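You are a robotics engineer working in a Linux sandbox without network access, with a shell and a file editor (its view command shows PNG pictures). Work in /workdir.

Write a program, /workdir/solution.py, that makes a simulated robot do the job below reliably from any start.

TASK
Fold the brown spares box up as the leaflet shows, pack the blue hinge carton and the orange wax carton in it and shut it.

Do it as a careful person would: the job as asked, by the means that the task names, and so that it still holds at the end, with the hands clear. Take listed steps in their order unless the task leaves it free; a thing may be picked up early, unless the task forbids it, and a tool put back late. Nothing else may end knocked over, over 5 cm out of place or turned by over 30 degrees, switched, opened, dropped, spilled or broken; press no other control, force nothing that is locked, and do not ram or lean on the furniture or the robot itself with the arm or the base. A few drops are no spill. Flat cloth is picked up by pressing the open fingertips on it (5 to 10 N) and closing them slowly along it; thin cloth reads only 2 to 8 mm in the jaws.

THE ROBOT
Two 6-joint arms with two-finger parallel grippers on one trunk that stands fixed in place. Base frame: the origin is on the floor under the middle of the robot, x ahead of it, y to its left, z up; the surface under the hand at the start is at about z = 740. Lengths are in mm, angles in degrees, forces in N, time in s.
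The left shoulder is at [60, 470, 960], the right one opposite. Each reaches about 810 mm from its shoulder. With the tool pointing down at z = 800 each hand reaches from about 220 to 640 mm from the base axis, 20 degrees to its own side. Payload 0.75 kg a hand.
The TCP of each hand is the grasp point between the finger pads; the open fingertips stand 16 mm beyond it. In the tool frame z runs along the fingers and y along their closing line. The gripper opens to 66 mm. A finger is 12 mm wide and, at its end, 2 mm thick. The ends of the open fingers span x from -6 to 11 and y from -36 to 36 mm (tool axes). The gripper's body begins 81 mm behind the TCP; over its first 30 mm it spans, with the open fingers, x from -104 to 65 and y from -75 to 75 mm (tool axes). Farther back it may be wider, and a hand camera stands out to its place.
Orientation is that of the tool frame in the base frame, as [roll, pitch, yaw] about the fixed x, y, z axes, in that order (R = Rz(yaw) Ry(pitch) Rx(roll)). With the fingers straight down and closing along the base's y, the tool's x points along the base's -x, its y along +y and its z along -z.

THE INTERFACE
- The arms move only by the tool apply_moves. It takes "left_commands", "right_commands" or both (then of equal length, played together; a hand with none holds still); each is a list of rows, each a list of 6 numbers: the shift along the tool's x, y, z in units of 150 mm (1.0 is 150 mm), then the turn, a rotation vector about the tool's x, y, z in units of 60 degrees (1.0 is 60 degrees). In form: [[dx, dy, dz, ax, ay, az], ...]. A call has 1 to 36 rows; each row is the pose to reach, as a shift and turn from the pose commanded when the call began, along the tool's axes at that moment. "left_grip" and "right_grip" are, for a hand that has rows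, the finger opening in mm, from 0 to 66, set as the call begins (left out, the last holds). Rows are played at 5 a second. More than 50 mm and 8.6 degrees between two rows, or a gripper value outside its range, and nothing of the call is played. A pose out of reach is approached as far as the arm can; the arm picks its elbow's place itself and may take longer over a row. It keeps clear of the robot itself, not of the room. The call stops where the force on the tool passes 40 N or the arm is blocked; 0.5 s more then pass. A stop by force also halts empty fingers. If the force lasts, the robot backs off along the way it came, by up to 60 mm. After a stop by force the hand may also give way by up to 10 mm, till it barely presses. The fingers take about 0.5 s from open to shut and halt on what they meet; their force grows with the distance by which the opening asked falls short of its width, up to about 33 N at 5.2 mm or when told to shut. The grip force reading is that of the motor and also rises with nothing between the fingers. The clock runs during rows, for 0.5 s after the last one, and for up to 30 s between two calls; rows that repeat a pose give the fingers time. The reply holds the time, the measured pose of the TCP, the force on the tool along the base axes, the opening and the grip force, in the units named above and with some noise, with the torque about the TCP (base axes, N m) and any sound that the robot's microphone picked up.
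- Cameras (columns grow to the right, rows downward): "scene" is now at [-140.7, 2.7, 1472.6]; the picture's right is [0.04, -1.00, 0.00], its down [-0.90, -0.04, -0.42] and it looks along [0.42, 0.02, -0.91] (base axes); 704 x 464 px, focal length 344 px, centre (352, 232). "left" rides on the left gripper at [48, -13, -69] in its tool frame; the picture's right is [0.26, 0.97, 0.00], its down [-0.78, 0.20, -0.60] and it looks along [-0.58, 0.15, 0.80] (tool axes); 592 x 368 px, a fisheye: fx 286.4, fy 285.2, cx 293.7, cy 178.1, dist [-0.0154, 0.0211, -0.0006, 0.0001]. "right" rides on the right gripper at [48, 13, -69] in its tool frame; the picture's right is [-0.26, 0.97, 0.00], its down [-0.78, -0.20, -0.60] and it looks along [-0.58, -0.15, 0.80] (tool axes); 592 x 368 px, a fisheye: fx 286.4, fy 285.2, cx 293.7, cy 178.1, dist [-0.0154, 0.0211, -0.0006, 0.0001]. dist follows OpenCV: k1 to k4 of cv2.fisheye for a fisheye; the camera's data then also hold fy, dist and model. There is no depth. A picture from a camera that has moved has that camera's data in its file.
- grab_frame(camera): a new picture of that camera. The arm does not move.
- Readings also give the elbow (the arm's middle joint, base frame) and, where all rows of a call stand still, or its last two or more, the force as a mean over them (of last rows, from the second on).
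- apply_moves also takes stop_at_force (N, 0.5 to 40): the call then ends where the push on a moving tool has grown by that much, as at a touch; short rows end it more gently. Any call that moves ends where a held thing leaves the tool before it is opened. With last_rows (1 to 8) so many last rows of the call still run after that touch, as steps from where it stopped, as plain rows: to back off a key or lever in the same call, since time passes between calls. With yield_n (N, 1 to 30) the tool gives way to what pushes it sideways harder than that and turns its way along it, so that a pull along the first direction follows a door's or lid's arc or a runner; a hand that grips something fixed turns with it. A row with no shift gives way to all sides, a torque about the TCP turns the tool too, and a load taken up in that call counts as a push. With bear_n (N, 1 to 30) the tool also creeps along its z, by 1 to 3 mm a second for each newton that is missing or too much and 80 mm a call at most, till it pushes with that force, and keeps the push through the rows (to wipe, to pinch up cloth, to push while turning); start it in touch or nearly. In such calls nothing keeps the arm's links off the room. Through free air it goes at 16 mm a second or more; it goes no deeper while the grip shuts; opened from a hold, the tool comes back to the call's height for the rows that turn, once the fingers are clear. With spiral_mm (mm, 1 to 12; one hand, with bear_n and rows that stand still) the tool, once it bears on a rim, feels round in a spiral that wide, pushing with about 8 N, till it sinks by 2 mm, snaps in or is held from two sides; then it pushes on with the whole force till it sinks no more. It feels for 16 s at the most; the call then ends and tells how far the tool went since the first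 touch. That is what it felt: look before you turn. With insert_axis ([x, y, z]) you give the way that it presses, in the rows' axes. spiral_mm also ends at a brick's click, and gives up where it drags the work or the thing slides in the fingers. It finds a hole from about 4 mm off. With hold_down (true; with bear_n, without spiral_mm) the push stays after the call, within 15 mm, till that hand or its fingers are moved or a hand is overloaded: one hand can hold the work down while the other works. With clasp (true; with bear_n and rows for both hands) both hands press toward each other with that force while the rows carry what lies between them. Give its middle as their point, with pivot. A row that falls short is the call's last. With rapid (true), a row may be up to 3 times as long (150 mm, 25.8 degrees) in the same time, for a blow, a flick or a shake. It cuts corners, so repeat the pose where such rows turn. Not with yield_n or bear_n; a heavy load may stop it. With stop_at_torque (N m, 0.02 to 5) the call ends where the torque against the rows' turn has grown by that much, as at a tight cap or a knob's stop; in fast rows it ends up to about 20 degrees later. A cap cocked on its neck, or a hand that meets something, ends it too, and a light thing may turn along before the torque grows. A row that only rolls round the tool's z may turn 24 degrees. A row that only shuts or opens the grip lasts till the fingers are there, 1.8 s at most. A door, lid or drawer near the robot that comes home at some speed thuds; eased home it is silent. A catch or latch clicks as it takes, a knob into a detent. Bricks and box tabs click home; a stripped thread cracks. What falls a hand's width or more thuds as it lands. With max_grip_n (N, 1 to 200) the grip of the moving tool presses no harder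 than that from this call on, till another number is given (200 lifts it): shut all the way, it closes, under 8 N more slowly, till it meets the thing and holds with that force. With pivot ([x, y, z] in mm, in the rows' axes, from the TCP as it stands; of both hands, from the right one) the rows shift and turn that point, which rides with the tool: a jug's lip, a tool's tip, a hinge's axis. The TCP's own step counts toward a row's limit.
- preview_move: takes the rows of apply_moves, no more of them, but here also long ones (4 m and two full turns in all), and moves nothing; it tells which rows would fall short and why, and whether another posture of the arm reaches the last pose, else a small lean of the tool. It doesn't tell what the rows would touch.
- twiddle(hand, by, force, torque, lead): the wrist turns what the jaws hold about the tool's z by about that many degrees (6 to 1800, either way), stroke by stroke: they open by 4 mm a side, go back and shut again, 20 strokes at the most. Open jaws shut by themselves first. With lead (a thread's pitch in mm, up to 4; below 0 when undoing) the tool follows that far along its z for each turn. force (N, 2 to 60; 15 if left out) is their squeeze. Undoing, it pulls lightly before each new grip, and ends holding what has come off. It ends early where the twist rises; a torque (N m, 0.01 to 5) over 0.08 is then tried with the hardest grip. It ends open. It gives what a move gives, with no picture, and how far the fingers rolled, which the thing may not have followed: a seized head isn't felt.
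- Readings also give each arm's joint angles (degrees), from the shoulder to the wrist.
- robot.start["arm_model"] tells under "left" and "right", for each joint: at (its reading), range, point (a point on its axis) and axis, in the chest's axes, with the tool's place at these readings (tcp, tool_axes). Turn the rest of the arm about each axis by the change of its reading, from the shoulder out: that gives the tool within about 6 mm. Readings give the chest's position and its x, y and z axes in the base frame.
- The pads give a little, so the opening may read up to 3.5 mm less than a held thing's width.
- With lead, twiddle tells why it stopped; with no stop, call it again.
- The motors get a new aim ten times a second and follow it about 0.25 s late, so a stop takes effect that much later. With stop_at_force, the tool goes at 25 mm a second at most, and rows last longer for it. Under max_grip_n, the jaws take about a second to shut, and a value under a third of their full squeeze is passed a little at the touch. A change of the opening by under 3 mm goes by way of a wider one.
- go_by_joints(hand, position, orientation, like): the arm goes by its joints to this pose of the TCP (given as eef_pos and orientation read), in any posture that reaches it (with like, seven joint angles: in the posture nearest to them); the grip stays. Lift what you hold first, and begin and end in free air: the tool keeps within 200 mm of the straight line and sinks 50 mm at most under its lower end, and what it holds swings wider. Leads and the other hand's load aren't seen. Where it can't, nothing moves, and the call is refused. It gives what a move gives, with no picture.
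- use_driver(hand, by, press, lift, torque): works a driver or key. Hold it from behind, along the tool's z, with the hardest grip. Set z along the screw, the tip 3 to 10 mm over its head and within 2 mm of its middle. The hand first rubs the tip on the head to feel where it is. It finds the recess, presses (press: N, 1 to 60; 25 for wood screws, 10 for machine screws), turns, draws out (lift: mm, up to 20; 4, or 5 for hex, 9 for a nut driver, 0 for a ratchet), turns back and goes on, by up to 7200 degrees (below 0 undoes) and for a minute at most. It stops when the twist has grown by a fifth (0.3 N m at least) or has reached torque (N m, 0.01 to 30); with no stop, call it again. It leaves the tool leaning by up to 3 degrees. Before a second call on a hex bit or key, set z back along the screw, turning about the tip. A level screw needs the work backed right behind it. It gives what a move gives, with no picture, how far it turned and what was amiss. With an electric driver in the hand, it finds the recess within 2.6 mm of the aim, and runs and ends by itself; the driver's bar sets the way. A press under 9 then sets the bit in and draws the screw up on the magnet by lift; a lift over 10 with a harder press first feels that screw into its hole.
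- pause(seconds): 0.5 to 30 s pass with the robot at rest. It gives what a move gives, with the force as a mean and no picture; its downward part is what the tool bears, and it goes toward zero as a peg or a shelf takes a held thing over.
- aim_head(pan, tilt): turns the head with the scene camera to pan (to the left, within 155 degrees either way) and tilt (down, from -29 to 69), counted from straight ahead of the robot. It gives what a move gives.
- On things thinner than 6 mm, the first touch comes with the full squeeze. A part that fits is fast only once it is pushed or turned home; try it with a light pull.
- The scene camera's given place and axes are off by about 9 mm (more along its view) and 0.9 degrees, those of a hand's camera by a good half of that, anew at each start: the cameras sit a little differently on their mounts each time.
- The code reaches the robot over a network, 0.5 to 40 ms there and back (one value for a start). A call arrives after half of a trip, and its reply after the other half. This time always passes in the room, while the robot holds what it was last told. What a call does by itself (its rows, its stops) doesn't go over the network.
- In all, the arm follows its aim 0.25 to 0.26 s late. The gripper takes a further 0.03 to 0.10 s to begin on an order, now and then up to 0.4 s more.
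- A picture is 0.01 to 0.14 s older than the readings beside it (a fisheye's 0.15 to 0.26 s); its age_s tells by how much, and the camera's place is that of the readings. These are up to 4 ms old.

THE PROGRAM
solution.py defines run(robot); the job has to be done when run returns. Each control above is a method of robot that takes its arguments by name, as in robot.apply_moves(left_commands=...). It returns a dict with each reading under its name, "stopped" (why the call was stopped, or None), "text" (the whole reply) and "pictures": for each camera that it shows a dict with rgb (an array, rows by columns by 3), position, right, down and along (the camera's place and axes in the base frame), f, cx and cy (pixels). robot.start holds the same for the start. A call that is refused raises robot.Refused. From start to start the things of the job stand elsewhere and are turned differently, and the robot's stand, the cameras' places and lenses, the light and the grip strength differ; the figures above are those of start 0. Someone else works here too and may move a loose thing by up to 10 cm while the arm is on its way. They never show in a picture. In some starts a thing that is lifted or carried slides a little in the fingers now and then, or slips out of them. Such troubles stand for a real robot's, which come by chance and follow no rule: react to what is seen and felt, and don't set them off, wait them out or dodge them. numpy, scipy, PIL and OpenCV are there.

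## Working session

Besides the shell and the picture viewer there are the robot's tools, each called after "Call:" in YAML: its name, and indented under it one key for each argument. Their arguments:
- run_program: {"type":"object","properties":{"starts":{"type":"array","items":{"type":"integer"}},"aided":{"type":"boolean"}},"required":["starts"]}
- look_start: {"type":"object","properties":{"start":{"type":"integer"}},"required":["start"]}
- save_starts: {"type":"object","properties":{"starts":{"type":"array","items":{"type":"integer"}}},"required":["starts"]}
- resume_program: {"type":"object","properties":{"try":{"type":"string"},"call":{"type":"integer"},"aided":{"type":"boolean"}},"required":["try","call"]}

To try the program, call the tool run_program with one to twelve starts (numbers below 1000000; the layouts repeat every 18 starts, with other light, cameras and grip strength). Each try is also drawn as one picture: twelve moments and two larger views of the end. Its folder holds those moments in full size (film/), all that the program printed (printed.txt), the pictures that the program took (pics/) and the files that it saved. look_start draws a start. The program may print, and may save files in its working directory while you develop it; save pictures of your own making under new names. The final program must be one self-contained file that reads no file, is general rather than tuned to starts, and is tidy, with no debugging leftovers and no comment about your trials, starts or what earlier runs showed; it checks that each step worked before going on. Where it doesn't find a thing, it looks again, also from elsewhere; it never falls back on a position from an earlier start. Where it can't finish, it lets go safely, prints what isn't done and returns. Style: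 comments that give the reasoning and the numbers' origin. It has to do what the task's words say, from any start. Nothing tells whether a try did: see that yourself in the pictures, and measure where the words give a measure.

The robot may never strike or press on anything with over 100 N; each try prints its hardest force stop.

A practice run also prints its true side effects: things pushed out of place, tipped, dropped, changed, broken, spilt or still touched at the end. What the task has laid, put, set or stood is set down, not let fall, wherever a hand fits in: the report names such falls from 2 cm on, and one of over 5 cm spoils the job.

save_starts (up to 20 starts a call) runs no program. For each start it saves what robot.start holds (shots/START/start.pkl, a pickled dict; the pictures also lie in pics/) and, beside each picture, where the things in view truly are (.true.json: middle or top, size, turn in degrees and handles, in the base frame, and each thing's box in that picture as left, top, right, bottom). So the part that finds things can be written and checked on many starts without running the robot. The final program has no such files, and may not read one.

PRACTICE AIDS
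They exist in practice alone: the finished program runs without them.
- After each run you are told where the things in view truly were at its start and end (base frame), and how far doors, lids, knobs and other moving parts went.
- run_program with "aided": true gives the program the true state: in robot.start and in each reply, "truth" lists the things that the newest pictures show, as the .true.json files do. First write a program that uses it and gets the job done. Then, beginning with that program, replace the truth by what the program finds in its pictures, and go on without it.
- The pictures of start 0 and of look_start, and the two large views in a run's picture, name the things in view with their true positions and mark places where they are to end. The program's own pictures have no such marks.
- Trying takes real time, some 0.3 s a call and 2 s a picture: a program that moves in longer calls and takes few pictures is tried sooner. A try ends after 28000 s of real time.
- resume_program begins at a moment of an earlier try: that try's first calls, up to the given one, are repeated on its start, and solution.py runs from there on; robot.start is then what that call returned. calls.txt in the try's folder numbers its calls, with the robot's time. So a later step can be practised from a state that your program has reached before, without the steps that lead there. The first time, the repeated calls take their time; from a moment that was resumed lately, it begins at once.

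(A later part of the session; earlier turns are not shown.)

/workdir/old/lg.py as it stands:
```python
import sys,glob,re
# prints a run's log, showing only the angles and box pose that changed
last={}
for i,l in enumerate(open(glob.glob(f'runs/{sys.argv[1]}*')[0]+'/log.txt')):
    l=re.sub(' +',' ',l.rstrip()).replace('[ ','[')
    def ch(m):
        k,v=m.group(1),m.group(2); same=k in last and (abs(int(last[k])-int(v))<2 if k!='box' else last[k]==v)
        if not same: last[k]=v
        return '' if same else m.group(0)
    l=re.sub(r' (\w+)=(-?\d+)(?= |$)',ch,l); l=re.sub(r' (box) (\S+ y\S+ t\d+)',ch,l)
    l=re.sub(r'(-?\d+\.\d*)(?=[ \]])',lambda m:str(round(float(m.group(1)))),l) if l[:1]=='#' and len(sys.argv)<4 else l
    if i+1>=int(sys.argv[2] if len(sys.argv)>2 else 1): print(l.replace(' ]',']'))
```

```bash
cd /workdir && sed -n 286,550p src/e_job.py
```

```text
        axes = self.upright(hand, place, X)
        self.hover(hand, place + 70 * UP, axes, OPEN, {ear: self.box[ear]})
        self.require(ear, 4)
        self.move(hand, to(place + 10 * UP, axes), to(place))
        self.move(hand, grip=44)
        if not 51 < arm.opening < 60:
            raise Trouble(f'the {ear} is not in the jaws')
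        self.drag(hand, place + 2 * UP, axes, *destinations)
        return place, axes

    def fetch_blank(self):
        """Where the right hand cannot reach its back ear, the left hand first brings the blank over."""
        self.arms['right'].tip = TIP
        if not self.can_reach('right', vec(97, -120, 5), pointing(0, 90)):
            self.take_ear('left', 'back', vec(*PLACE_FOR_BACK[:2], self.box['yaw']), PLACE_FOR_BACK - (0, 0, 8))
            self.move('left', grip=OPEN)
            self.lift('left', 60)
            self.stand_by('left')
            self.look()

    def start_wall(self, wall):
        """Bend a long wall by its ear, as far as the hand can tilt; it then stands off the table at about 20 degrees."""
        hand, k = 'right', WALL[wall]
        if self.box.get(wall, 0) > 13:
            return
        self.let_go('left')
        # The blank is drawn in before it is turned, so that its lid does not sweep far back.
        route = [vec(*PLACE_FOR_BACK[:2], self.box['yaw']), PLACE_FOR_BACK] if wall == 'back' else [PLACE_FOR_FRONT]
        place, axes = self.take_ear(hand, wall, *route)
        crease, peak = vec(66.5 * k, place[1], CARD / 2), 56 if wall == 'back' else 50

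        def at(angle):
            # The ear is held a little raised, so that the inner tip clears the side wall beside it.
            R = rot(Y, -k * angle)
            return to(crease + R @ (place - crease + (0, 2, 7)), R @ rot(X, -6) @ axes)

        self.press('left', 12, 65, 16)
        self.move(hand, at(0), *map(at, arc(0, peak)), *[at(peak)] * 8, *map(at, arc(peak, 22)))
        self.move(hand, grip=OPEN)
        place, axes = self.where(hand)
        self.move(hand, to(place - 10 * axes[:, 2]), to(place - 80 * axes[:, 2]))
        self.look(hand, unsure={wall: 21, f'{hand} {wall} ear': 12})
        self.require(wall, 13)

    def fold_front(self):
        """Hook a finger under the front wall and push it over. A crease keeps only about 60 % of
        the angle at which it is held for some seconds, so an upright wall takes 160 degrees."""
        hand, arm, v = 'right', self.arms['right'], -42

        def at(angle, force=1):
            if angle <= 90:             # the wall's edge slides up the slanted finger
                height = np.interp(angle, [22, 55, 90], [6, 38, 49])
                return to(vec(-68 - 62.5 * cos(angle), v, height), push=vec(4, 0, 2 * cos(angle)) * force)
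            radius = np.interp(angle, [90, 130], [48, 55])
            return to(on_panel({'front': angle}, 'front', -66.5 - radius, v, -CARD / 2),
                      push=vec(sin(angle), 0, cos(angle)) * 5 * force)

        self.press('left', 12, 65, 14)
        start = self.box['front']
        if start < 35:
            # Left bent, the cranked ear would prop the wall on the side panel past 90 degrees.
            arm.tip, place = TIP, vec(-92, -150, CARD)
            self.travel(hand, place + 60 * UP, pointing(90, 75), 0)
            self.move(hand, to(place + 10 * UP), *[to(place, push=-7 * UP)] * 9)
            self.lift(hand, 60, grip=OPEN)
        arm.tip, place = vec(2, 33.3, 16), at(start)[0] - X * np.interp(start, [22, 60], [2, 15])
        self.travel(hand, place + 64 * UP, pointing(90, 58), OPEN)
        self.move(hand, to(place))
        for begin, end, step in ((start, 90, 10), (90, 135, 10), (135, 160, 2)):
            self.move(hand, *map(at, arc(begin, end, step)))
        self.call('pause', seconds=15)
        self.move(hand, *[at(angle, 0) for angle in arc(160, 90, 20)], to(vec(-100, v, 40)), to(vec(-100, v - 30, 90)))
        self.move(hand, to(vec(60, -250, 130)))
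        self.look(hand, unsure={'front': 90, 'left front ear': -33, 'right front ear': -33})
        self.require('front', 75)

    def fold_back(self):
        """Clamp the lid's right wing and swing back wall and lid over, past the front wall."""
        hand, arm, helper = 'right', self.arms['right'], self.arms['left']

        def at(angle, v=120, force=0):
            # The wing's own fold and a slant of the hand keep the gripper's body off the table.
            wing, slant = np.interp(angle, [22, 150], [20, -16]), np.interp(angle, [22, 90, 150], [22, -10, -20])
            return to(on_panel({'back': angle, 'right wing': wing}, 'right wing', 208, -v),
                      rot(Y, 90 - angle) @ rot(UP, -wing) @ rot(X, slant) @ pointing(90, 0, 180),
                      force * vec(-2 * sin(angle), 0, -np.interp(angle, [22, 90], [0, 3])))

        def on_wall(angle):
            return on_panel({'back': angle}, 'back', 131, 50, -CARD / 2)

        self.press('left', 15, 200, 16)
        arm.tip, start = TIP, max(self.box['back'], 32)
        if start < 45:
            axes = rot(Y, 85) @ rot(UP, -24) @ rot(X, 22) @ pointing(90, 0, 180)
            self.travel(hand, vec(185, -200, 90), axes, OPEN)
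            self.move(hand, to(vec(185, -185, 56)), to(vec(196, -120, 56)))
        else:
            self.travel(hand, *at(start, 200)[:2], OPEN)
        self.move(hand, at(start))
        self.move(hand, grip=0, squeeze=15)
        if arm.opening < 0.8:
            raise Trouble('the wing is not in the jaws')
        for begin, end in ((start, 90), (90, 130), (130, 149)):
            self.move(hand, *[at(angle, force=1) for angle in arc(begin, end, 10)])
        self.move(hand, to(push=(1, 0, -5)))
        # From here on the lid's crease would give instead, so the left hand presses the wall itself.
        self.let_go('left')
        helper.tip = TIP
        self.travel('left', on_wall(141) + 45 * UP, pointing(-90, 58))
        self.move('left', to(on_wall(141)))
        self.play({'left': self.path('left', [to(on_wall(146), push=-12 * UP), to(on_wall(160), push=-18 * UP)], 1.2),
                   hand: self.path(hand, [to(*at(152)[:2], -3 * UP)], 1)})
        self.call('pause', seconds=15)
        self.move('left', to(on_wall(146)), to(on_wall(138)), to(on_wall(141) + 60 * UP))
        self.press('left', 15, 200, 12)
        self.move(hand, *[at(angle, force=(angle - 94) / 65) for angle in arc(152, 94)])
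        self.move(hand, to(), to(), to(), at(94, 200), grip=OPEN)
        self.let_go('left')
        self.stand_by(hand)
        self.look(hand, unsure={'back': 87, 'lid': 0, 'right wing': 0, 'left back ear': -33, 'right back ear': -33})
        self.require('back', 80)

    # ------------------------------------------------------------------------- ears and side walls

    def fold_ears(self, hand):
        """Sweep both ears of one side round their upright creases with shut fingers."""
        arm, s = self.arms[hand], SIDE[hand]
        ears = {wall: f'{hand} {wall} ear' for wall in ('back', 'front')}
        # Azimuth, dip and roll at the start and the end of the sweep; they keep the hand clear of
        # the lid, of the table and of the other hand.
        postures = {'back': vec((105, 40, 30), (62, 40, 90)), 'front': vec((70, 68, 10), (95, 38, 25))}

        def at(wall, angle, gap=3, force=0):
            folds, (first, last) = {wall: 91, ears[wall]: angle}, postures[wall] * (-s, 1, -s)
            u = WALL[wall] * (66.5 + np.interp(angle, [-10, 60], [19, 28]))
            return to(on_panel(folds, ears[wall], u, 153 * s, -CARD / 2 - gap),
                      pointing(*first + (last - first) * max(angle, 0) / 146),
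                      panel_poses(folds)[ears[wall]][1][:, 2] * force)

        self.clamp_front(OTHER[hand], 62, PLACE_FOR_SIDES)
        self.look(hand, unsure={ear: self.box.get(ear, 0) for ear in ears.values()}, closely=True)
        for wall, ear in ears.items():
            # Folding a wall over bends its ears outward, by up to 45 degrees.
            arm.tip, start = TIP, min(self.box[ear], -42)
            place, axes, _ = at(wall, start, 20)
            self.travel(hand, place + (0, 25 * s * (wall == 'back'), 55), axes, 0)
            self.move(hand, to(place))
            for begin, end in ((start, 80), (80, 146)):
                self.move(hand, *[at(wall, angle, force=1.3) for angle in arc(begin, end, 10)])
            self.call('pause', seconds=2)
            self.move(hand, *[at(wall, angle) for angle in arc(146, 65, 25)], to(at(wall, 65)[0] + (0, 20 * s, 50)))
        self.look(hand, unsure=dict.fromkeys(ears.values(), 80), closely=True)
        for ear in ears.values():
            self.require(ear, 62)

    def side_posture(self, hand, dip):
        """Axes for the side walls: the jaws close across the wall, tilted out by 90 - dip."""
        return rot(X, SIDE[hand] * (dip - 90)) @ pointing(0, 83, 180)

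    def on_side(self, hand, outer, rolled, force, radius, gap=2):
        """Waypoint behind the inner wall, radius mm from its crease, with the outer wall at one angle and
        the double crease above it rolled by another; the lower crease of the two takes most of that."""
        top, name = np.interp(rolled, [10, 20, 45, 115], [0, 4, 22, 90]), f'{hand} inner'
        folds = {f'{hand} outer': outer, f'{hand} top': top, name: rolled - top}
        return to(on_panel(folds, name, -6, SIDE[hand] * (178.1 + radius), -gap), self.side_posture(hand, 76),
                  panel_poses(folds)[name][1][:, 2] * force)

    def raise_side(self, hand):
        """Hook the outer finger under a side wall, stand it up and break the lower of its two top creases."""
        arm, s = self.arms[hand], SIDE[hand]
        outer, top, inner = (f'{hand} {part}' for part in ('outer', 'top', 'inner'))
        at, axes, inward = partial(self.on_side, hand), self.side_posture(hand, 76), -s * Y
        self.clamp_front(OTHER[hand], 62, PLACE_FOR_SIDES)
        if sum(self.box.get(name, 0) for name in (outer, top, inner)) < 7:
            self.crank(hand, inner, -8, 178.1, 61.6, pointing(0, 82, 180))
        arm.tip = vec(2, -33 * s, 16)
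        self.travel(hand, vec(-6, 254 * s, 40), axes, OPEN)
        self.move(hand, to(vec(-6, 250 * s, 15)), to(vec(-6, 247 * s, 2.5)), to(vec(-6, 233 * s, 2.5), push=inward))
        # The edge rides 10 mm up the finger at first; then the tip works its way down the wall's back.
        self.move(hand, *[to(at(angle, 19, 0, 61.6)[0] + 10 * axes[:, 2], push=3 * inward + 1.5 * UP)
                          for angle in arc(0, 24)], step=12)
        self.move(hand, *[at(angle, 20, 1.5, np.interp(angle, [24, 45, 70], [52, 46, 40])) for angle in arc(24, 70)],
                  at(75, 18, 1, 14), at(89, 22, 2, 14))
        # Pushed close to the double crease, its lower half gives first, which the tabs need to reach their slots.
        self.move(hand, *[to(at(90, angle, 0, 13 + angle / 22)[0], push=3.5 * inward - 2 * sin(angle) * UP)
                          for angle in arc(22, 110)])
        self.move(hand, at(90, 70, 0, 18), at(70, 60, 0, 18), at(48, 55, 0, 20, 6), to(vec(-6, 160 * s, 115)))
        self.box[top], self.clicks = 35, 0
        self.look(hand, unsure={outer: 48, inner: 14})
        self.require(outer, 35)

    def lock_side(self, hand):
        """Roll the inner wall over the ears, squeeze the double wall and slide down it till the tabs click."""
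        arm, s, opening = self.arms[hand], SIDE[hand], 28
        outer, top, inner = (f'{hand} {part}' for part in ('outer', 'top', 'inner'))
        at = partial(self.on_side, hand)
        self.clamp_front(OTHER[hand], 62, PLACE_FOR_SIDES)
        # The back of the inner finger brings the wall up again and then wipes the inner wall down.
        arm.tip = vec(2, s * (opening / 2 + 1), 16)
        self.travel(hand, vec(-6, 160 * s, 115), self.side_posture(hand, 76), opening)
        self.move(hand, at(48, 55, 0, 18, 6))
        self.move(hand, *[at(angle, rolled, angle / 30, 17) for angle, rolled in ((65, 70), (80, 85), (90, 105))], step=10)
        arm.tip = vec(2, -s * opening / 2, 16)
        self.move(hand, *[to(vec(-6, 109.5 * s, height), self.side_posture(hand, dip), (0, -3 * s, -3))
                          for height, dip in ((46, 78), (37, 86), (30, 90), (14, 90))], step=6)
        arm.tip = TIP
        for _ in range(3):
            # Rising while the jaws shut eases the tabs over the floor; a light grip then slides them home.
            self.move(hand, to(vec(-6, 105 * s, 24)), grip=0, step=3)
            self.move(hand, grip=0, squeeze=4)
            self.move(hand, to(vec(-6, 105.5 * s, 10), push=-6 * UP), step=3)
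            if self.clicks >= 2:
                break
        self.move(hand, grip=30)
        self.lift(hand, 80)
        self.stand_by(hand)
        if not self.clicks:
            raise Trouble('the tabs have not clicked home')
        self.box.update({top: 84, inner: 96, f'{hand} front ear': 90, f'{hand} back ear': 90})
        self.look(hand, unsure={outer: 90})
        self.require(outer, 78)
        self.box[outer] = 90

    # ------------------------------------------------------------------------- the cartons

    def locate(self, name, views, base=TABLE):
        """The carton's place from the first of these views in which its outline fits, or None."""
        fits = [find_carton(view, name, self.box, base) for view in views]
        return next((place for good in (0.88, 0.75) for place, fit in fits if fit > good), None)

    def find(self, name):
        """Look for a carton with the scene camera, then with its hand's camera from several places."""
        hand = CARTONS[name][0]
        place = self.locate(name, self.views('scene'))
        for x, y in ((330, 330), (480, 380), (350, 150)):
            if place:
                break
            self.arms[hand].tip = TIP
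            pose = vec(x, y * SIDE[hand], TABLE + 250), pointing(0, 85)
            self.travel(hand, *relative(box_frame(self.box), pose), OPEN)
            place = self.locate(name, self.views(hand, 'scene'))
        if not place:
            raise Trouble(f'the {name} is not to be seen')
        return place

    def carton_grasp(self, hand, carton, lean, roll):
        """A pose that grips a carton across its width: at its middle, or as near to that as can be reached."""
        middle, R = self.carton_pose(carton)
        choices = product((0, 12, -12, 24, -24), (0, 14, -14, 28, -28))
        for tilt, along in sorted(choices, key=lambda choice: np.hypot(*choice)):
            place = middle + along * R[:, 0] + 5 * UP
            axes = self.upright(hand, place, R[:, 1], lean + tilt) @ rot(UP, roll)
            if self.can_reach(hand, place, axes):
                return place, axes
        raise Trouble('the carton cannot be reached')

    def carton_pose(self, carton, height=0):
        """A carton's frame, at the middle of its underside, in the box frame."""
        middle, R = relative(box_frame(self.box), box_frame(carton))
        return middle + height * UP, R

    def pick(self, name, carton, lean=0, roll=0):
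        """Grip a carton and raise it just off its ground; tells how it then sits in the jaws."""
        hand = CARTONS[name][0]
        arm = self.arms[hand]
```

```bash
cd /workdir && cat src/d_motion.py src/z_run.py
```

```text
# ----------------------------------------------------------------------------- moving the arms

TIP = vec(2, 0, 16)                 # middle between the fingertips, in the tool frame
OPEN, FULL = 66, 200                # widest opening; the max_grip_n that lifts the limit
# The joints are soft. From their readings against their commands: stiffness in N m per degree,
# sag in degrees per N m of the arm's weight, and the lag by friction in degrees.
STIFFNESS = vec(1.3, 4.2, 4, 0.95, 1, 0.25)
SAG = vec(0, 0.132, 0.118, 0.75, 0.4, 0)
LAG, LAG_PER_LOAD = vec(0.16, 0, 0.4, 0.2, 0.22, 0.15), vec(0, 0.1, 0, 0, 0, 0)
# Likely size of an arm's reading errors: joint zeros, place of the arm, seat of its camera.
ERROR_SPREAD = vec(2, 0.7, 0.7, 4, 2, 2, 3, 3, 1, 4, 4, 5, 0.4, 0.4, 0.4)


def to(place=None, axes=None, push=(0, 0, 0)):
    """A waypoint in the box frame: fingertip place, tool axes (None keeps either) and force in N."""
    return place, axes, vec(*push)


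def pointing(azimuth, dip, roll=0):
    """Tool axes for fingers that point along azimuth and dip below level; at roll 0 the camera is below."""
    return rot(UP, azimuth) @ rot(Y, dip) @ TOOL_AXES @ rot(UP, roll)


class Arm:
    """One arm: where it truly is, and what to command so that it gets where it should."""

    def __init__(self, hand, start):
        self.hand, self.tip, self.errors = hand, TIP, np.zeros(15)
        self.holding = None         # how it holds the box down
        self.load = None            # the carton in its jaws, and the fingertips' pose in that carton's frame
        self.read(start)
        self.mount = relative(self.stated, stated_pose(start['pictures'][hand]))
        self.settle()

    def read(self, reply):
        self.stated = (vec(*reply[self.hand + '_eef_pos']),
                       Rotation.from_euler('xyz', reply[self.hand + '_orientation'], degrees=True).as_matrix())
        self.opening = reply[self.hand + '_grip_width']
        # Pose and joint angles are rounded separately, so their mean is finer than either.
        self.q = np.delete(vec(*reply[self.hand + '_joint angles']), 2)
        if self.q[2] > 20:
            self.q += np.clip(joints_for(self.hand, self.stated, self.q) - self.q, -0.15, 0.15) / 2

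    def settle(self):
        """Take the present pose as the goal, without any push."""
        self.command, self.aimed, self.goal = self.stated, self.q, self.true_pose(self.q)
        self.push, self.heading = np.zeros(3), np.zeros(6)

    def true_pose(self, q, errors=None):
        errors = self.errors if errors is None else errors
        p, R = tool_pose(self.hand, q + errors[:6])
        return p + errors[6:9], R

    def camera_pose(self, q, errors):
        return nudged(compose(self.true_pose(q, errors), self.mount), errors[9:])

    def readings_for(self, pose, near=None):
        return joints_for(self.hand, (pose[0] - self.errors[6:9], pose[1]), near) - self.errors[:6]

    def aim(self, pose, push):
        """The pose to command so that, despite sag and friction, the tool gets there and pushes so."""
        q = self.readings_for(pose, self.aimed)
        self.heading = np.clip(self.heading + (q - self.aimed) / 0.12, -1, 1)
        self.aimed, self.goal, self.push = q, pose, push
        (p, R), axes, points = chain(self.hand, q)
        weight = weight_torques(self.hand, q)
        torques = np.cross(axes, (p + R @ self.tip - points) / 1000) @ push
        lead = self.heading * (LAG + LAG_PER_LOAD * np.abs(weight)) - SAG * weight + torques / STIFFNESS
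        return tool_pose(self.hand, q + lead)


class Rig:
    """Both arms and the cameras, worked in the frame of the box."""

    def __init__(self, robot):
        self.robot = robot
        self.arms = {hand: Arm(hand, robot.start) for hand in SIDE}
        self.box = {'x': 0, 'y': 0, 'yaw': 0}
        self.scene_error = np.zeros(6)
        self.clicks = 0
        for hand, arm in self.arms.items():
            self.by_joints(hand, arm.aim(arm.goal, arm.push), arm.q)

    def call(self, control, **arguments):
        reply = getattr(self.robot, control)(**arguments)
        for arm in self.arms.values():
            arm.read(reply)
        self.clicks += str(reply.get('heard')).count('click')
        return reply

    def by_joints(self, hand, command, like):
        self.arms[hand].command = command
        return self.call('go_by_joints', hand=hand, position=command[0].tolist(), like=np.insert(like, 2, 0).tolist(),
                         orientation=Rotation.from_matrix(command[1]).as_euler('xyz', degrees=True).tolist())

    def in_base(self, hand, place, axes):
        return compose(box_frame(self.box), (place - axes @ self.arms[hand].tip, axes))

    def where(self, hand, measured=False):
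        """The fingertip's goal, or its measured pose, in the box frame."""
        arm = self.arms[hand]
        p, R = relative(box_frame(self.box), arm.true_pose(arm.q) if measured else arm.goal)
        return p + R @ arm.tip, R

    def path(self, hand, ways, step=30):
        """Straight lines through the waypoints, as base-frame poses and pushes for one row each."""
        yaw = rot(UP, self.box['yaw'])
        pose, push, path = self.where(hand), self.arms[hand].push, []
        for place, axes, new_push in ways:
            new_pose = pose[0] if place is None else place, pose[1] if axes is None else axes
            for t in np.linspace(0, 1, steps_needed(pose, new_pose, step, 6.5) + 1)[1:]:
                path.append((self.in_base(hand, *between(pose, new_pose, t)), push + (yaw @ new_push - push) * t))
            pose, push = new_pose, yaw @ new_push
        return path

    def play(self, paths, patience=4, **options):
        """Run one path for each given hand, all in step."""
        last, rows = {hand: self.arms[hand].command for hand in paths}, []
        for i in range(max(map(len, paths.values()))):
            new = {hand: self.arms[hand].aim(*path[min(i, len(path) - 1)]) for hand, path in paths.items()}
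            count = max(steps_needed(last[hand], new[hand], 49, 8.4) for hand in paths)    # the limits of a row
            rows += [(i, {hand: between(last[hand], new[hand], t) for hand in paths})
                     for t in np.linspace(0, 1, count + 1)[1:]]
            last = new
        for first in range(0, len(rows), 30):
            batch, commands = rows[first:first + 30], {}
            for hand in paths:
                changes = [relative(self.arms[hand].command, row[hand]) for _, row in batch]
                commands[hand + '_commands'] = [np.r_[p / 150, turn_vector(R) / 60].tolist() for p, R in changes]
                self.arms[hand].command = batch[-1][1][hand]
            reply = self.call('apply_moves', **commands, **options)
            stopped = reply['stopped'] or next((key for key in reply if 'out of reach' in key), None)
            if stopped:
                i = batch[int(stopped.split()[3]) - 1 if 'in row' in stopped else -1][0]
                rest = {hand: path[min(i, len(path) - 1):] for hand, path in paths.items()}
                return self.go_on(rest, stopped, patience, options)

    def go_on(self, paths, stopped, patience, options):
        """Play the rest after a harmless stop: card that folds away from the jaws counts as a lost
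        load, and an intended push can pass the force limit, as the joints' friction adds to its reading."""
        aims = {hand: paths.get(hand, [(arm.goal, arm.push)]) for hand, arm in self.arms.items()}
        overloaded = [hand for hand in SIDE if 'force' in stopped and hand in stopped and aims[hand][0][1].any()]
        if not patience or not (overloaded or 'held thing' in stopped) or any(self.arms[hand].load for hand in paths):
            raise Trouble(stopped)
        for hand in overloaded:
            aims[hand] = [(pose, 0.7 * push) for pose, push in aims[hand]]
        # Any stop makes both arms give up their commands, so they get them anew, the holding one first.
        for hand in sorted(SIDE, key=lambda hand: hand in paths):
            arm = self.arms[hand]
            if hand in paths:
                arm.aimed = arm.q
            self.by_joints(hand, arm.aim(*aims[hand][0]), arm.q)
        self.play({hand: aims[hand] for hand in paths}, patience - 1, **options)

    def move(self, hand, *ways, grip=None, squeeze=FULL, step=30):
        """Move the fingertip through waypoints, step mm a row; the jaws go to grip as it starts."""
        options = {} if grip is None else {hand + '_grip': float(grip), 'max_grip_n': squeeze}
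        self.play({hand: self.path(hand, ways or [to()], step)}, **options)

    def lift(self, hand, height, **options):
        self.move(hand, to(self.where(hand)[0] + height * UP), **options)

    def travel(self, hand, place, axes, grip=None):
        """Go through free air by the joints, which keeps the wrist within its ranges."""
        arm, pose = self.arms[hand], self.in_base(hand, place, axes)
        start, end = arm.aimed, arm.readings_for(pose)
        if start[4] * end[4] < 0 or min(abs(start[4]), abs(end[4])) < 15:
            # Rows cannot lead the wrist through its straight posture.
            arm.aimed = end - np.sign(end - start)
            stopped = self.by_joints(hand, arm.aim(pose, np.zeros(3)), end)['stopped']
            if stopped:
                raise Trouble(stopped)
            start = end
        count = int(np.abs((end - start) * vec(2, 2, 1.5, 1, 1, 0.8)).max() / 6) + 1
        path = [(arm.true_pose(q), np.zeros(3)) for q in np.linspace(start, end, count + 1)[1:]]
        self.play({hand: path}, **({} if grip is None else {hand + '_grip': float(grip)}))
        if np.linalg.norm(arm.true_pose(arm.q)[0] - pose[0]) > 3.5:
            # Rows count from a command that cannot be read; a miss in free air means it has drifted.
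            self.by_joints(hand, arm.command, end)

    def can_reach(self, hand, place, axes):
        """Whether a pose is within reach and the joints' ranges, and clear of chest plate and leaflet."""
        pose = self.in_base(hand, place, axes)
        if not 150 < np.linalg.norm(pose[0] - HAND * pose[1][:, 2] - shoulder(hand)) < 588:
            return False
        q = self.arms[hand].readings_for(pose)
        # Corners of the finger rail, the camera and the bracket opposite it. The chest plate ends at
        # x = 176 and z = 850; the leaflet leans back from about x = 650.
        corners = [(x, k * y, z) for x, y, z in ((-30, 76, -80), (30, 76, -80), (68, 28, -66), (-118, 21, -99))
                   for k in (1, -1)]
        x, _, z = (pose[0] + np.array(corners) @ pose[1].T).T
        return (q[1] < 67 and q[4] < 122 and max(abs(q[3]), abs(q[5])) < 170
                and not ((x < 182) & (z < 850) | (x > 630 + 0.3 * (z - TABLE))).any())

    def view(self, camera):
        picture = self.robot.grab_frame(camera=camera)['pictures'][camera]
        spheres = np.vstack([arm_spheres(hand, arm.q + arm.errors[:6], arm.opening) + vec(*arm.errors[6:9], 0)
                             for hand, arm in self.arms.items()])
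        if camera == 'scene':
            return View(picture, nudged(stated_pose(picture), self.scene_error), spheres)
        arm = self.arms[camera]
        return View(picture, arm.camera_pose(arm.q, arm.errors), spheres)

    def views(self, *cameras):
        # Pictures are up to 0.26 s old, so the arms first get time to come to rest.
        self.call('pause', seconds=0.5)
        return [self.view(camera) for camera in cameras]


def run(robot):
    job = Job(robot)
    steps = job.steps()
    for i, step in enumerate(steps):
        if not job.attempt(*step):
            print('Not done:', '; '.join(what for what, *_ in steps[i:]))
            return
    print('The box is folded up, packed and shut.')
```

```bash
cd /workdir && cat src/a_geom.py src/b_box.py
```

```text
from contextlib import suppress
from functools import partial
from itertools import product

import cv2
import numpy as np
from scipy.ndimage import map_coordinates
from scipy.optimize import least_squares, minimize
from scipy.spatial.transform import Rotation

# ----------------------------------------------------------------------------- geometry

TABLE = 740.0                       # height of the work surface, from the task sheet
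SIDE = {'left': 1, 'right': -1}
OTHER = {'left': 'right', 'right': 'left'}


def vec(*numbers):
    return np.array(numbers, float)


X, Y, UP = np.eye(3)


def sin(degrees):
    return np.sin(np.radians(degrees))


def cos(degrees):
    return np.cos(np.radians(degrees))


def unit(v):
    return v / (np.linalg.norm(v, axis=-1, keepdims=True) + 1e-12)


def turn(rotation_vector):
    """Rotation matrix of a rotation vector in degrees."""
    return cv2.Rodrigues(np.radians(rotation_vector))[0]


def turn_vector(R):
    return Rotation.from_matrix(R).as_rotvec(degrees=True)


def rot(axis, degrees):
    return turn(unit(axis) * degrees)


def compose(a, b):
    """Poses are (position, rotation matrix); this is pose b, given in frame a."""
    return a[0] + a[1] @ b[0], a[1] @ b[1]


def relative(a, b):
    """Pose b as seen from frame a."""
    return a[1].T @ (b[0] - a[0]), a[1].T @ b[1]


def nudged(pose, change):
    """The pose shifted and turned by six numbers along its own axes."""
    return compose(pose, (change[:3], turn(change[3:6])))


def between(a, b, t):
    return a[0] + (b[0] - a[0]) * t, a[1] @ turn(turn_vector(a[1].T @ b[1]) * t)


def steps_needed(a, b, mm, degrees):
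    shift, R = relative(a, b)
    return int(max(np.linalg.norm(shift) / mm, np.linalg.norm(turn_vector(R)) / degrees) - 1e-6) + 1


def arc(start, end, step=12):
    """Angles from just after start up to end, at most step apart."""
    return np.linspace(start, end, int(abs(end - start) / step) + 2)[1:]


class Trouble(Exception):
    """A step did not work out."""


# ----------------------------------------------------------------------------- arm kinematics
# Link lengths are those of robot.start['arm_model']. The robot lists seven joint angles, of
# which the third never moves; the six others are used here.

TOOL_AXES = np.array([[0, 0, 1.], [0, 1, 0], [-1, 0, 0]])     # tool axes with a straight wrist
UPPER_ARM, FOREARM, HAND = vec(60, 0, 300), 300., 199.8


def shoulder(hand):
    return vec(60, 470 * SIDE[hand], 960)


def chain(hand, q):
    """The tool's pose, and the axis of each joint with a point on it."""
    s = SIDE[hand]
    base = rot(UP, -s * q[0])
    upper = base @ rot(Y, q[1])
    fore = upper @ rot(Y, q[2] - 90)
    rolled = fore @ rot(X, -s * q[3])
    bent = rolled @ rot(Y, q[4])
    elbow = shoulder(hand) + upper @ UPPER_ARM
    wrist = elbow + fore[:, 0] * FOREARM
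    pose = wrist + bent[:, 0] * HAND, bent @ rot(X, -s * q[5]) @ TOOL_AXES
    axes = [-s * UP, base[:, 1], base[:, 1], -s * fore[:, 0], rolled[:, 1], -s * bent[:, 0]]
    return pose, np.array(axes), np.array([shoulder(hand)] * 2 + [elbow] + [wrist] * 3)


def tool_pose(hand, q):
    return chain(hand, q)[0]


def joints_for(hand, pose, near=None):
    """Elbow-up joint angles; of the two wrist postures the one nearest to near, if given."""
    s = SIDE[hand]
    wrist = pose[0] - HAND * pose[1][:, 2] - shoulder(hand)
    d, a, b = np.linalg.norm(wrist), np.linalg.norm(UPPER_ARM), FOREARM
    if d >= a + b:
        raise Trouble(f'the {hand} hand cannot reach {pose[0].round()}')
    yaw, rise = np.degrees([np.arctan2(wrist[1], wrist[0]), np.arcsin(wrist[2] / d)])
    upper = rise + np.degrees(np.arccos((a * a + d * d - b * b) / (2 * a * d)))
    fore = rise - np.degrees(np.arccos((b * b + d * d - a * a) / (2 * b * d)))
    lean = 90 - upper - np.degrees(np.arctan2(UPPER_ARM[0], UPPER_ARM[2]))
    M = (rot(UP, yaw) @ rot(Y, -fore)).T @ pose[1] @ TOOL_AXES.T
    roll, bend, spin = np.degrees([np.arctan2(M[1, 0], -M[2, 0]), np.arccos(np.clip(M[0, 0], -1, 1)),
                                   np.arctan2(M[0, 1], M[0, 2])])
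    q = vec(-s * yaw, lean, 90 - fore - lean, -s * roll, bend, -s * spin)
    flipped = (q * vec(1, 1, 1, 1, -1, 1) + vec(180, 180, 180, 0, 180, 0)) % 360 - 180
    return q if near is None or np.abs(q - near).sum() < np.abs(flipped - near).sum() else flipped


def weight_torques(hand, q):
    """Torque of the arm's weight on each joint in N m, with rough masses for its three links."""
    pose, axes, points = chain(hand, q)
    links = [(0.8, points[1] + 0.7 * (points[2] - points[1]), 2),
             (0.85, points[2] + 0.6 * (points[3] - points[2]), 3),
             (0.9, points[3] + 0.45 * (pose[0] - points[3]), 5)]
    levers = sum(kg * (middle - points) * (np.arange(6) < carried_by)[:, None] for kg, middle, carried_by in links)
    return 0.00981 * (levers[:, 0] * axes[:, 1] - levers[:, 1] * axes[:, 0])


def arm_spheres(hand, q, opening):
    """Spheres (x, y, z, radius) that cover the arm, to tell what it hides in a picture."""
    (p, R), _, points = chain(hand, q)
    fingers = [(2, k * (opening / 2 + 0.27 * d), 16 - d, 9 + 0.32 * d) for k in (1, -1) for d in (0, 12, 26, 42, 60, 80)]
    body = [(0, -50, -96, 42), (0, 0, -96, 42), (0, 50, -96, 42), (50, -13 * SIDE[hand], -85, 30),
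            (-88, 0, -125, 47), (0, 0, -150, 50), (0, 0, -200, 50)]
    spheres = [(*(p + R @ part[:3]), part[3]) for part in fingers + body]
    for a, b in ((points[1], points[2]), (points[2], points[3])):
        spheres += [(*middle, 45) for middle in np.linspace(a, b, 7)]
    return np.array(spheres)


# ----------------------------------------------------------------------------- the box
# Box frame: origin on the table under the middle of the box floor, u (= x) toward the lid,
# v (= y) to the left. A panel is its parent and its outline on the flat blank, as measured in
# the hand cameras' pictures; the line from the last corner to the first is its crease.
# A box state is a dict of x, y, yaw and each panel's fold angle (0 flat, 90 as in the shut box).

CARD = 3.0                          # thickness of the board


def mirrored(half):
    return half + [(u, -v) for u, v in half[::-1]]


def blank_panels():
    panels = {'floor': (None, mirrored([(-66.5, 108.3), (66.5, 108.3)])),
              'front': ('floor', mirrored([(-66.5, 105), (-129, 105)])),
              'back': ('floor', mirrored([(66.5, 105), (129.4, 105)])),
              'lid': ('back', mirrored([(129.4, 97.2), (259.3, 97.2)])),
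              'flap': ('lid', mirrored([(259.3, 93.7), (292, 93.7), (309, 87), (316.5, 70)]))}
    ear = [(69.3, 105), (70, 164), (74, 168), (111, 168), (124, 143), (127, 105)]
    wing = [(130.5, 97.2), (135, 111), (148, 126.5), (168, 142), (190, 151.7), (234, 151.7), (252, 97.2)]
    for side, s in SIDE.items():
        for name, parent, outline in (
                ('front ear', 'front', [(-1.6 - u, v) for u, v in ear]),
                ('back ear', 'back', ear),
                ('outer', 'floor', [(-68, 108.3), (-68, 171.3), (66.5, 171.3), (66.5, 108.3)]),
                ('top', f'{side} outer', [(-64.7, 171.3), (-64.7, 178.1), (63, 178.1), (63, 171.3)]),
                ('inner', f'{side} top', [(-64.7, 178.1), (-61.7, 239.7), (60, 239.7), (63, 178.1)]),
                ('wing', 'lid', wing)):
            panels[f'{side} {name}'] = parent, [(u, v * s) for u, v in outline]
    return {name: (parent, np.array([(u, v, CARD / 2) for u, v in outline]))
            for name, (parent, outline) in panels.items()}


PANELS = blank_panels()
NAMES = list(PANELS)


def outward_normals(outline):
    """Normals in the card's plane; number i belongs to the edge from corner i - 1 to corner i."""
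    normals = unit(np.cross(outline - np.roll(outline, 1, 0), UP))
    return normals * np.sign(((outline - outline.mean(0)) * normals).sum(1))[:, None]


NORMALS = {name: outward_normals(outline) for name, (_, outline) in PANELS.items()}
FOLD_AXES = {name: np.cross(UP, normals[0]) for name, normals in NORMALS.items()}


def box_frame(box):
    return vec(box['x'], box['y'], TABLE), rot(UP, box['yaw'])


def panel_poses(folds, floor=(np.zeros(3), np.eye(3))):
    """For each panel the pose that takes a point of the flat blank to its folded place."""
    poses = {'floor': floor}
    for name in NAMES[1:]:
        parent, outline = PANELS[name]
        R = turn(FOLD_AXES[name] * folds.get(name, 0))
        poses[name] = compose(poses[parent], (outline[0] - R @ outline[0], R))
    return poses


def on_panel(folds, name, u, v, inward=0):
    """Box-frame place of the blank's point (u, v), inward mm off the middle of the board."""
    p, R = panel_poses(folds)[name]
    return p + R @ vec(u, v, CARD / 2 + inward)


def depth_in(name, points):
    """How far points of the flat blank lie inside a panel's (convex) outline."""
    return ((PANELS[name][1] * NORMALS[name]).sum(1) - points @ NORMALS[name].T).min(-1)


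CUT, CREASE, GAP = range(3)


def blank_marks():
    """Points about 10 mm apart on all that shows as a line: panel, place, normal, sort, and whether
    a slit, slot, tab or second crease right beside it blurs it while it lies flat."""
    marks = []
    for number, (name, (parent, outline)) in enumerate(PANELS.items()):
        for i, normal in enumerate(NORMALS[name]):
            count = int(np.linalg.norm(outline[i] - outline[i - 1]) / 10)
            for point in np.linspace(outline[i - 1], outline[i], count + 2)[1:-1]:
                joined, slit = (any(depth_in(other, point + gap * normal) > 0 for other in NAMES) for gap in (1, 8))
                by_tab = 14 < abs(point[0]) < 54
                if i == 0 and parent:
                    marks.append((number, point, normal, CREASE, by_tab or abs(point[1]) > 170))
                elif not joined:
                    marks.append((number, point, normal, CUT, by_tab or slit))
                    if 'ear' in name and abs(point[0]) < 73:        # the slit beside the outer wall
                        marks.append((number, point + 1.5 * normal, normal, GAP, False))
    # The four slots for the inner walls' tabs.
    marks += [(0, vec(k * u, s * 101.9, CARD / 2), Y, GAP, False)
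              for u in (26, 31, 37, 42) for k in (1, -1) for s in (1, -1)]
    return [np.array(column) for column in zip(*marks)]


MARK_PANEL, MARK_PLACE, MARK_NORMAL, MARK_SORT, MARK_BLURRED = blank_marks()
MARK_TANGENT = np.cross(UP, MARK_NORMAL)


class Shape:
    """A box state laid out in the base frame."""

    def __init__(self, box):
        poses = panel_poses(box, box_frame(box)).values()
        self.shifts, self.turns = (np.array(part) for part in zip(*poses))
        self.folds = np.array([box.get(name, 0) for name in NAMES])

    def directions(self, marks, local):
        return np.einsum('nij,nj->ni', self.turns[MARK_PANEL[marks]], local)

    def points(self, marks, local):
        return self.directions(marks, local) + self.shifts[MARK_PANEL[marks]]

    def hides(self, eye, points):
        """Whether a panel lies between the eye and each point; where panels meet, the doubt is for the point."""
        hidden = np.zeros(len(points), bool)
        for name, shift, R in zip(NAMES, self.shifts, self.turns):
            local = (points - shift) @ R
            ray = (eye - shift) @ R - local
            t = (CARD / 2 - local[:, 2]) / (ray[:, 2] + 1e-9)
            margin = np.where(t * np.linalg.norm(ray, axis=1) > 7, -2, 4)
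            hidden |= ((0 < t) & (t < 1) & (np.abs(local[:, 2] - CARD / 2) > 0.55 * CARD)
                       & (depth_in(name, local + t[:, None] * ray) > margin))
        return hidden
```

```bash
cd /workdir && cat lg.py | head -60; python3 lg.py 063_start6 2>&1 | cut -c1-220
```

```text
import sys,glob,re
# lg.py RUN [steps a:b] [v]   brief: steps, looks, notes; v: all moves but travel; vv: all
a,b=map(int,sys.argv[2].split(':')) if len(sys.argv)>2 and ':' in sys.argv[2] else (0,99); v=sys.argv[-1].count('v'); st=0
for l in open(sorted(glob.glob(f'runs/{sys.argv[1]}*'))[0]+'/log.txt'):
    l=re.sub(' +',' ',l.rstrip(' |\n')).replace('[ ','[').replace(' ]',']')
    if l.startswith('STEP'): st=int(l.split()[1])
    if not a<=st<b: continue
    if l[0]=='#':
        if v==0 or (v==1 and '~' in l and '|' not in l): continue
        l=re.sub(r'(-?\d+\.\d*)(?=[ \]].*F\[)',lambda m:str(round(float(m.group(1)))),l)
        if v==1: l=re.sub(r' F\[.*?\]','',l); l=re.sub(r'^#\d+ ?','',l)
    print(l)
STEP 0 find the blank after call 2 t=2
BYJ 39 right travel
BYJ 43 right travel
BYJ 47 right travel
CAL [348.8 145. 32.6] [348. 142.4 32.3] [-0.7 -9.7 4.7 0.3 0.7 0.9]
 [-0.4 -0. -0.2 -0.1 0.9 -1. -0.5 0.7 -0.8 1.6 -2.5 1.2 0.2 0.2 0.2]
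 [-0.1 -0.1 -0. 0.8 -0.6 0. -0.1 -0.5 -0.4 0.5 3.1 -3.5 0.1 -0.2 -0.2]
STEP 1 move the cartons aside after call 63 t=108
CARTON blue 18 [398.4 434. 151.2] ([398.0, 430.0, 749.0], 151.0, 0) ['0.97']
CARTON blue 19 [395.9 433.4 151.9] ([398.0, 430.0, 749.0], 151.0, 0) ['0.99']
CARTON blue 20 [395.5 432.9 151.4] ([398.0, 430.0, 749.0], 151.0, 0) ['0.98']
SEAT [-1.7 -0.5 4.6]
CARTON oran 21 [400.7 -247.3 50.9] ([399.0, -249.0, 749.0], 51.0, 0) ['0.95']
CARTON oran 22 [400.1 -248.9 50.9] ([399.0, -249.0, 749.0], 51.0, 0) ['0.98']
CARTON oran 23 [401.5 -251.4 43.5] ([399.0, -249.0, 749.0], 51.0, 0) ['0.94']
SEAT [-1.1 -3.5 3.]
STEP 2 bring the blank within reach after call 97 t=160
LOOK0 #101 [348.7 145. 32.6] err [0.7 2.6 0.2]
LOOK1 #109 [348.1 145.3 32.5] err [0.5 3. 0.4] lbe=10/8
LOOK2 #117 [314.3 21.5 11.7] err [1.4 1.5 0.4]
STEP 3 start the back wall after call 117 t=192
LOOK3 #121 [314.3 22.2 11.6] err [1.4 2.1 0.3]
LOOK4 #129 [314.6 21.9 11.7] err [1.5 1.9 0.2] rbe=12/10
LOOK5 #140 [314.9 24.6 19.] err [1.7 2.2 0.4] back=22/22 rbe=14/12
STEP 4 move the cartons aside after call 140 t=228
STEP 5 start the front wall after call 140 t=228
LOOK6 #145 [314.4 24.2 19.] err [0.4 2.6 0.1]
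LOOK7 #153 [314.1 23.2 19.5] err [0.9 1.8 0.5] rfe=13/8
LOOK8 #164 [351.5 19.6 13.9] err [1.1 2.2 0.3] front=22/22 rfe=15/12
STEP 6 fold up the front wall after call 164 t=265
STOP 171 stopped in row 5 (left hand): the force on the tool passed its limit at 40 N (the readings
BYJ 171 left go_on
BYJ 172 right go_on
LOOK9 #182 [364. 22.1 16.8] err [2.1 2. 0.3] front=14/15 lfe=0/1 rfe=7/6
PRINT Trying to fold up the front wall: the front fold stands at only 14 degrees
BYJ 183 right back_off
BYJ 187 left back_off
LOOK10 #192 [364. 21. 16.8] err [1.8 1.4 0.5] front=16/15
LOOK11 #207 [373.8 27.2 20.5] err [1.2 2.4 0.1] front=93/94 lfe=-37/-36 rfe=-36/-36
STEP 7 fold up the back wall after call 207 t=357
NOTE 211 right hand out of reach, approached as far as the arm can row 5 (row 5: joint 2 at its end (1 is at the shoulder); short by 20.0 mm and 0.0 degrees)
PRINT Trying to fold up the back wall: right hand out of reach, approached as far as the arm can
BYJ 212 right back_off
BYJ 217 left back_off
LOOK12 #222 [372.4 29.8 19.9] err [1.8 2.5 0.1] back=19/19
NOTE 226 right hand out of reach, approached as far as the arm can row 5 (row 5: joint 2 at its end (1 is at the shoulder); short by 12.0 mm and 0.0 degrees)
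PRINT Trying to fold up the back wall: right hand out of reach, approached as far as the arm can
BYJ 227 right back_off
BYJ 232 left back_off
LOOK13 #237 [372.4 29.8 19.9] err [1.8 2.5 0.1] back=19/19
NOTE 242 right hand out of reach, approached as far as the arm can row 5 (row 5: joint 2 at its end (1 is at the shoulder); short by 6.0 mm and 6.0 degrees)
PRINT Trying to fold up the back wall: right hand out of reach, approached as far as the arm can
BYJ 243 right back_off
BYJ 248 left back_off
PRINT gave up fold up the back wall
```

```bash
cd /workdir && python3 lg.py 063_start8 2>&1 | cut -c1-220; ls; ls runs | tail -8
```

```text
STEP 0 find the blank after call 2 t=2
CAL [274.4 -9. -9.] [266.3 -6. -8.8] [3.2 0.1 -8. 0.1 0.1 -0.2]
 [-0.7 -0.3 -0.3 3.2 -1.9 -1.4 0.1 0.7 -0.5 -3.5 -3. 0.6 0. -0.1 0.]
 [0.4 0.3 -0.3 -2. -1.3 -0.2 -0.2 -0.6 -0.3 1.2 4.3 -3.9 -0.2 0.2 0.1]
STEP 1 move the cartons aside after call 60 t=105
CARTON blue 18 [319.1 401.8 28.2] ([310.0, 402.0, 749.0], 28.0, 0) ['0.97']
CARTON blue 19 [319.8 400.6 27.6] ([310.0, 402.0, 749.0], 28.0, 0) ['0.98']
CARTON blue 20 [319.4 403.6 28.1] ([309.0, 404.0, 750.0], 28.0, 0) ['0.99']
SEAT [-2.2 1.2 3.1]
STEP 2 bring the blank within reach after call 77 t=141
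STEP 3 start the back wall after call 77 t=141
LOOK0 #81 [274.2 -9.1 -9.] err [7.9 -2.9 -0.1]
LOOK1 #89 [274.4 -9.5 -9.] err [8.1 -2.5 -0.3] rbe=12/10
LOOK2 #100 [313.7 24.5 19.3] err [8.1 -2.5 0.1] back=22/22 rbe=16/12
STEP 4 move the cartons aside after call 100 t=179
CARTON oran 27 [467.9 -263.8 100.7] ([461.0, -260.0, 749.0], -80.0, 0) ['0.96']
CARTON oran 28 [468.1 -264.5 99.5] ([461.0, -260.0, 749.0], -80.0, 0) ['0.99']
CARTON oran 29 [472.5 -264. 92.5] ([463.0, -259.0, 749.0], -80.0, 0) ['0.94']
SEAT [0.1 -3. 3.6]
STEP 5 start the front wall after call 117 t=203
LOOK3 #122 [313.2 24.4 19.3] err [7.4 -2.6 -0.2]
LOOK4 #130 [314.3 24.2 19.1] err [7.9 -2.8 -0.2] rfe=13/8
LOOK5 #141 [349.9 19.5 13.9] err [8.1 -2.5 -0.] front=23/22 rfe=12/12
STEP 6 fold up the front wall after call 141 t=237
LOOK6 #156 [373.7 25.1 23.] err [8.3 -2.9 -0.] front=82/82 lfe=-2/-0 rfe=1/-1
STEP 7 fold up the back wall after call 156 t=276
NOTE 160 right hand out of reach, approached as far as the arm can row 2 (row 2: joint 2 at its end (1 is at the shoulder); short by 15.0 mm and 0.0 degrees)
PRINT Trying to fold up the back wall: right hand out of reach, approached as far as the arm can
BYJ 161 right back_off
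BYJ 166 left back_off
LOOK7 #171 [372. 27.5 22.4] err [8.3 -2.2 -0.1] back=19/19
NOTE 175 right hand out of reach, approached as far as the arm can row 3 (row 3: joint 2 at its end (1 is at the shoulder); short by 23.0 mm and 1.0 degrees)
PRINT Trying to fold up the back wall: right hand out of reach, approached as far as the arm can
BYJ 176 right back_off
BYJ 181 left back_off
LOOK8 #186 [371.8 27.4 22.4] err [8.2 -2.4 -0.2] back=19/19
NOTE 190 right hand out of reach, approached as far as the arm can row 3 (row 3: joint 2 at its end (1 is at the shoulder); short by 22.0 mm and 1.0 degrees)
PRINT Trying to fold up the back wall: right hand out of reach, approached as far as the arm can
BYJ 191 right back_off
BYJ 196 left back_off
PRINT gave up fold up the back wall
calib.pkl
cv.py
dv.py
ev.py
harness.py
kin.py
lg.py
mk.py
mock.py
model.py
mont.py
old
pics
replay.py
rp.py
runs
shots
solution.py
src
start0
t.py
t2.py
t3.py
v
060_start2
061_start4
061_start7
062_start4
063_start12
063_start16
063_start6
063_start8
```

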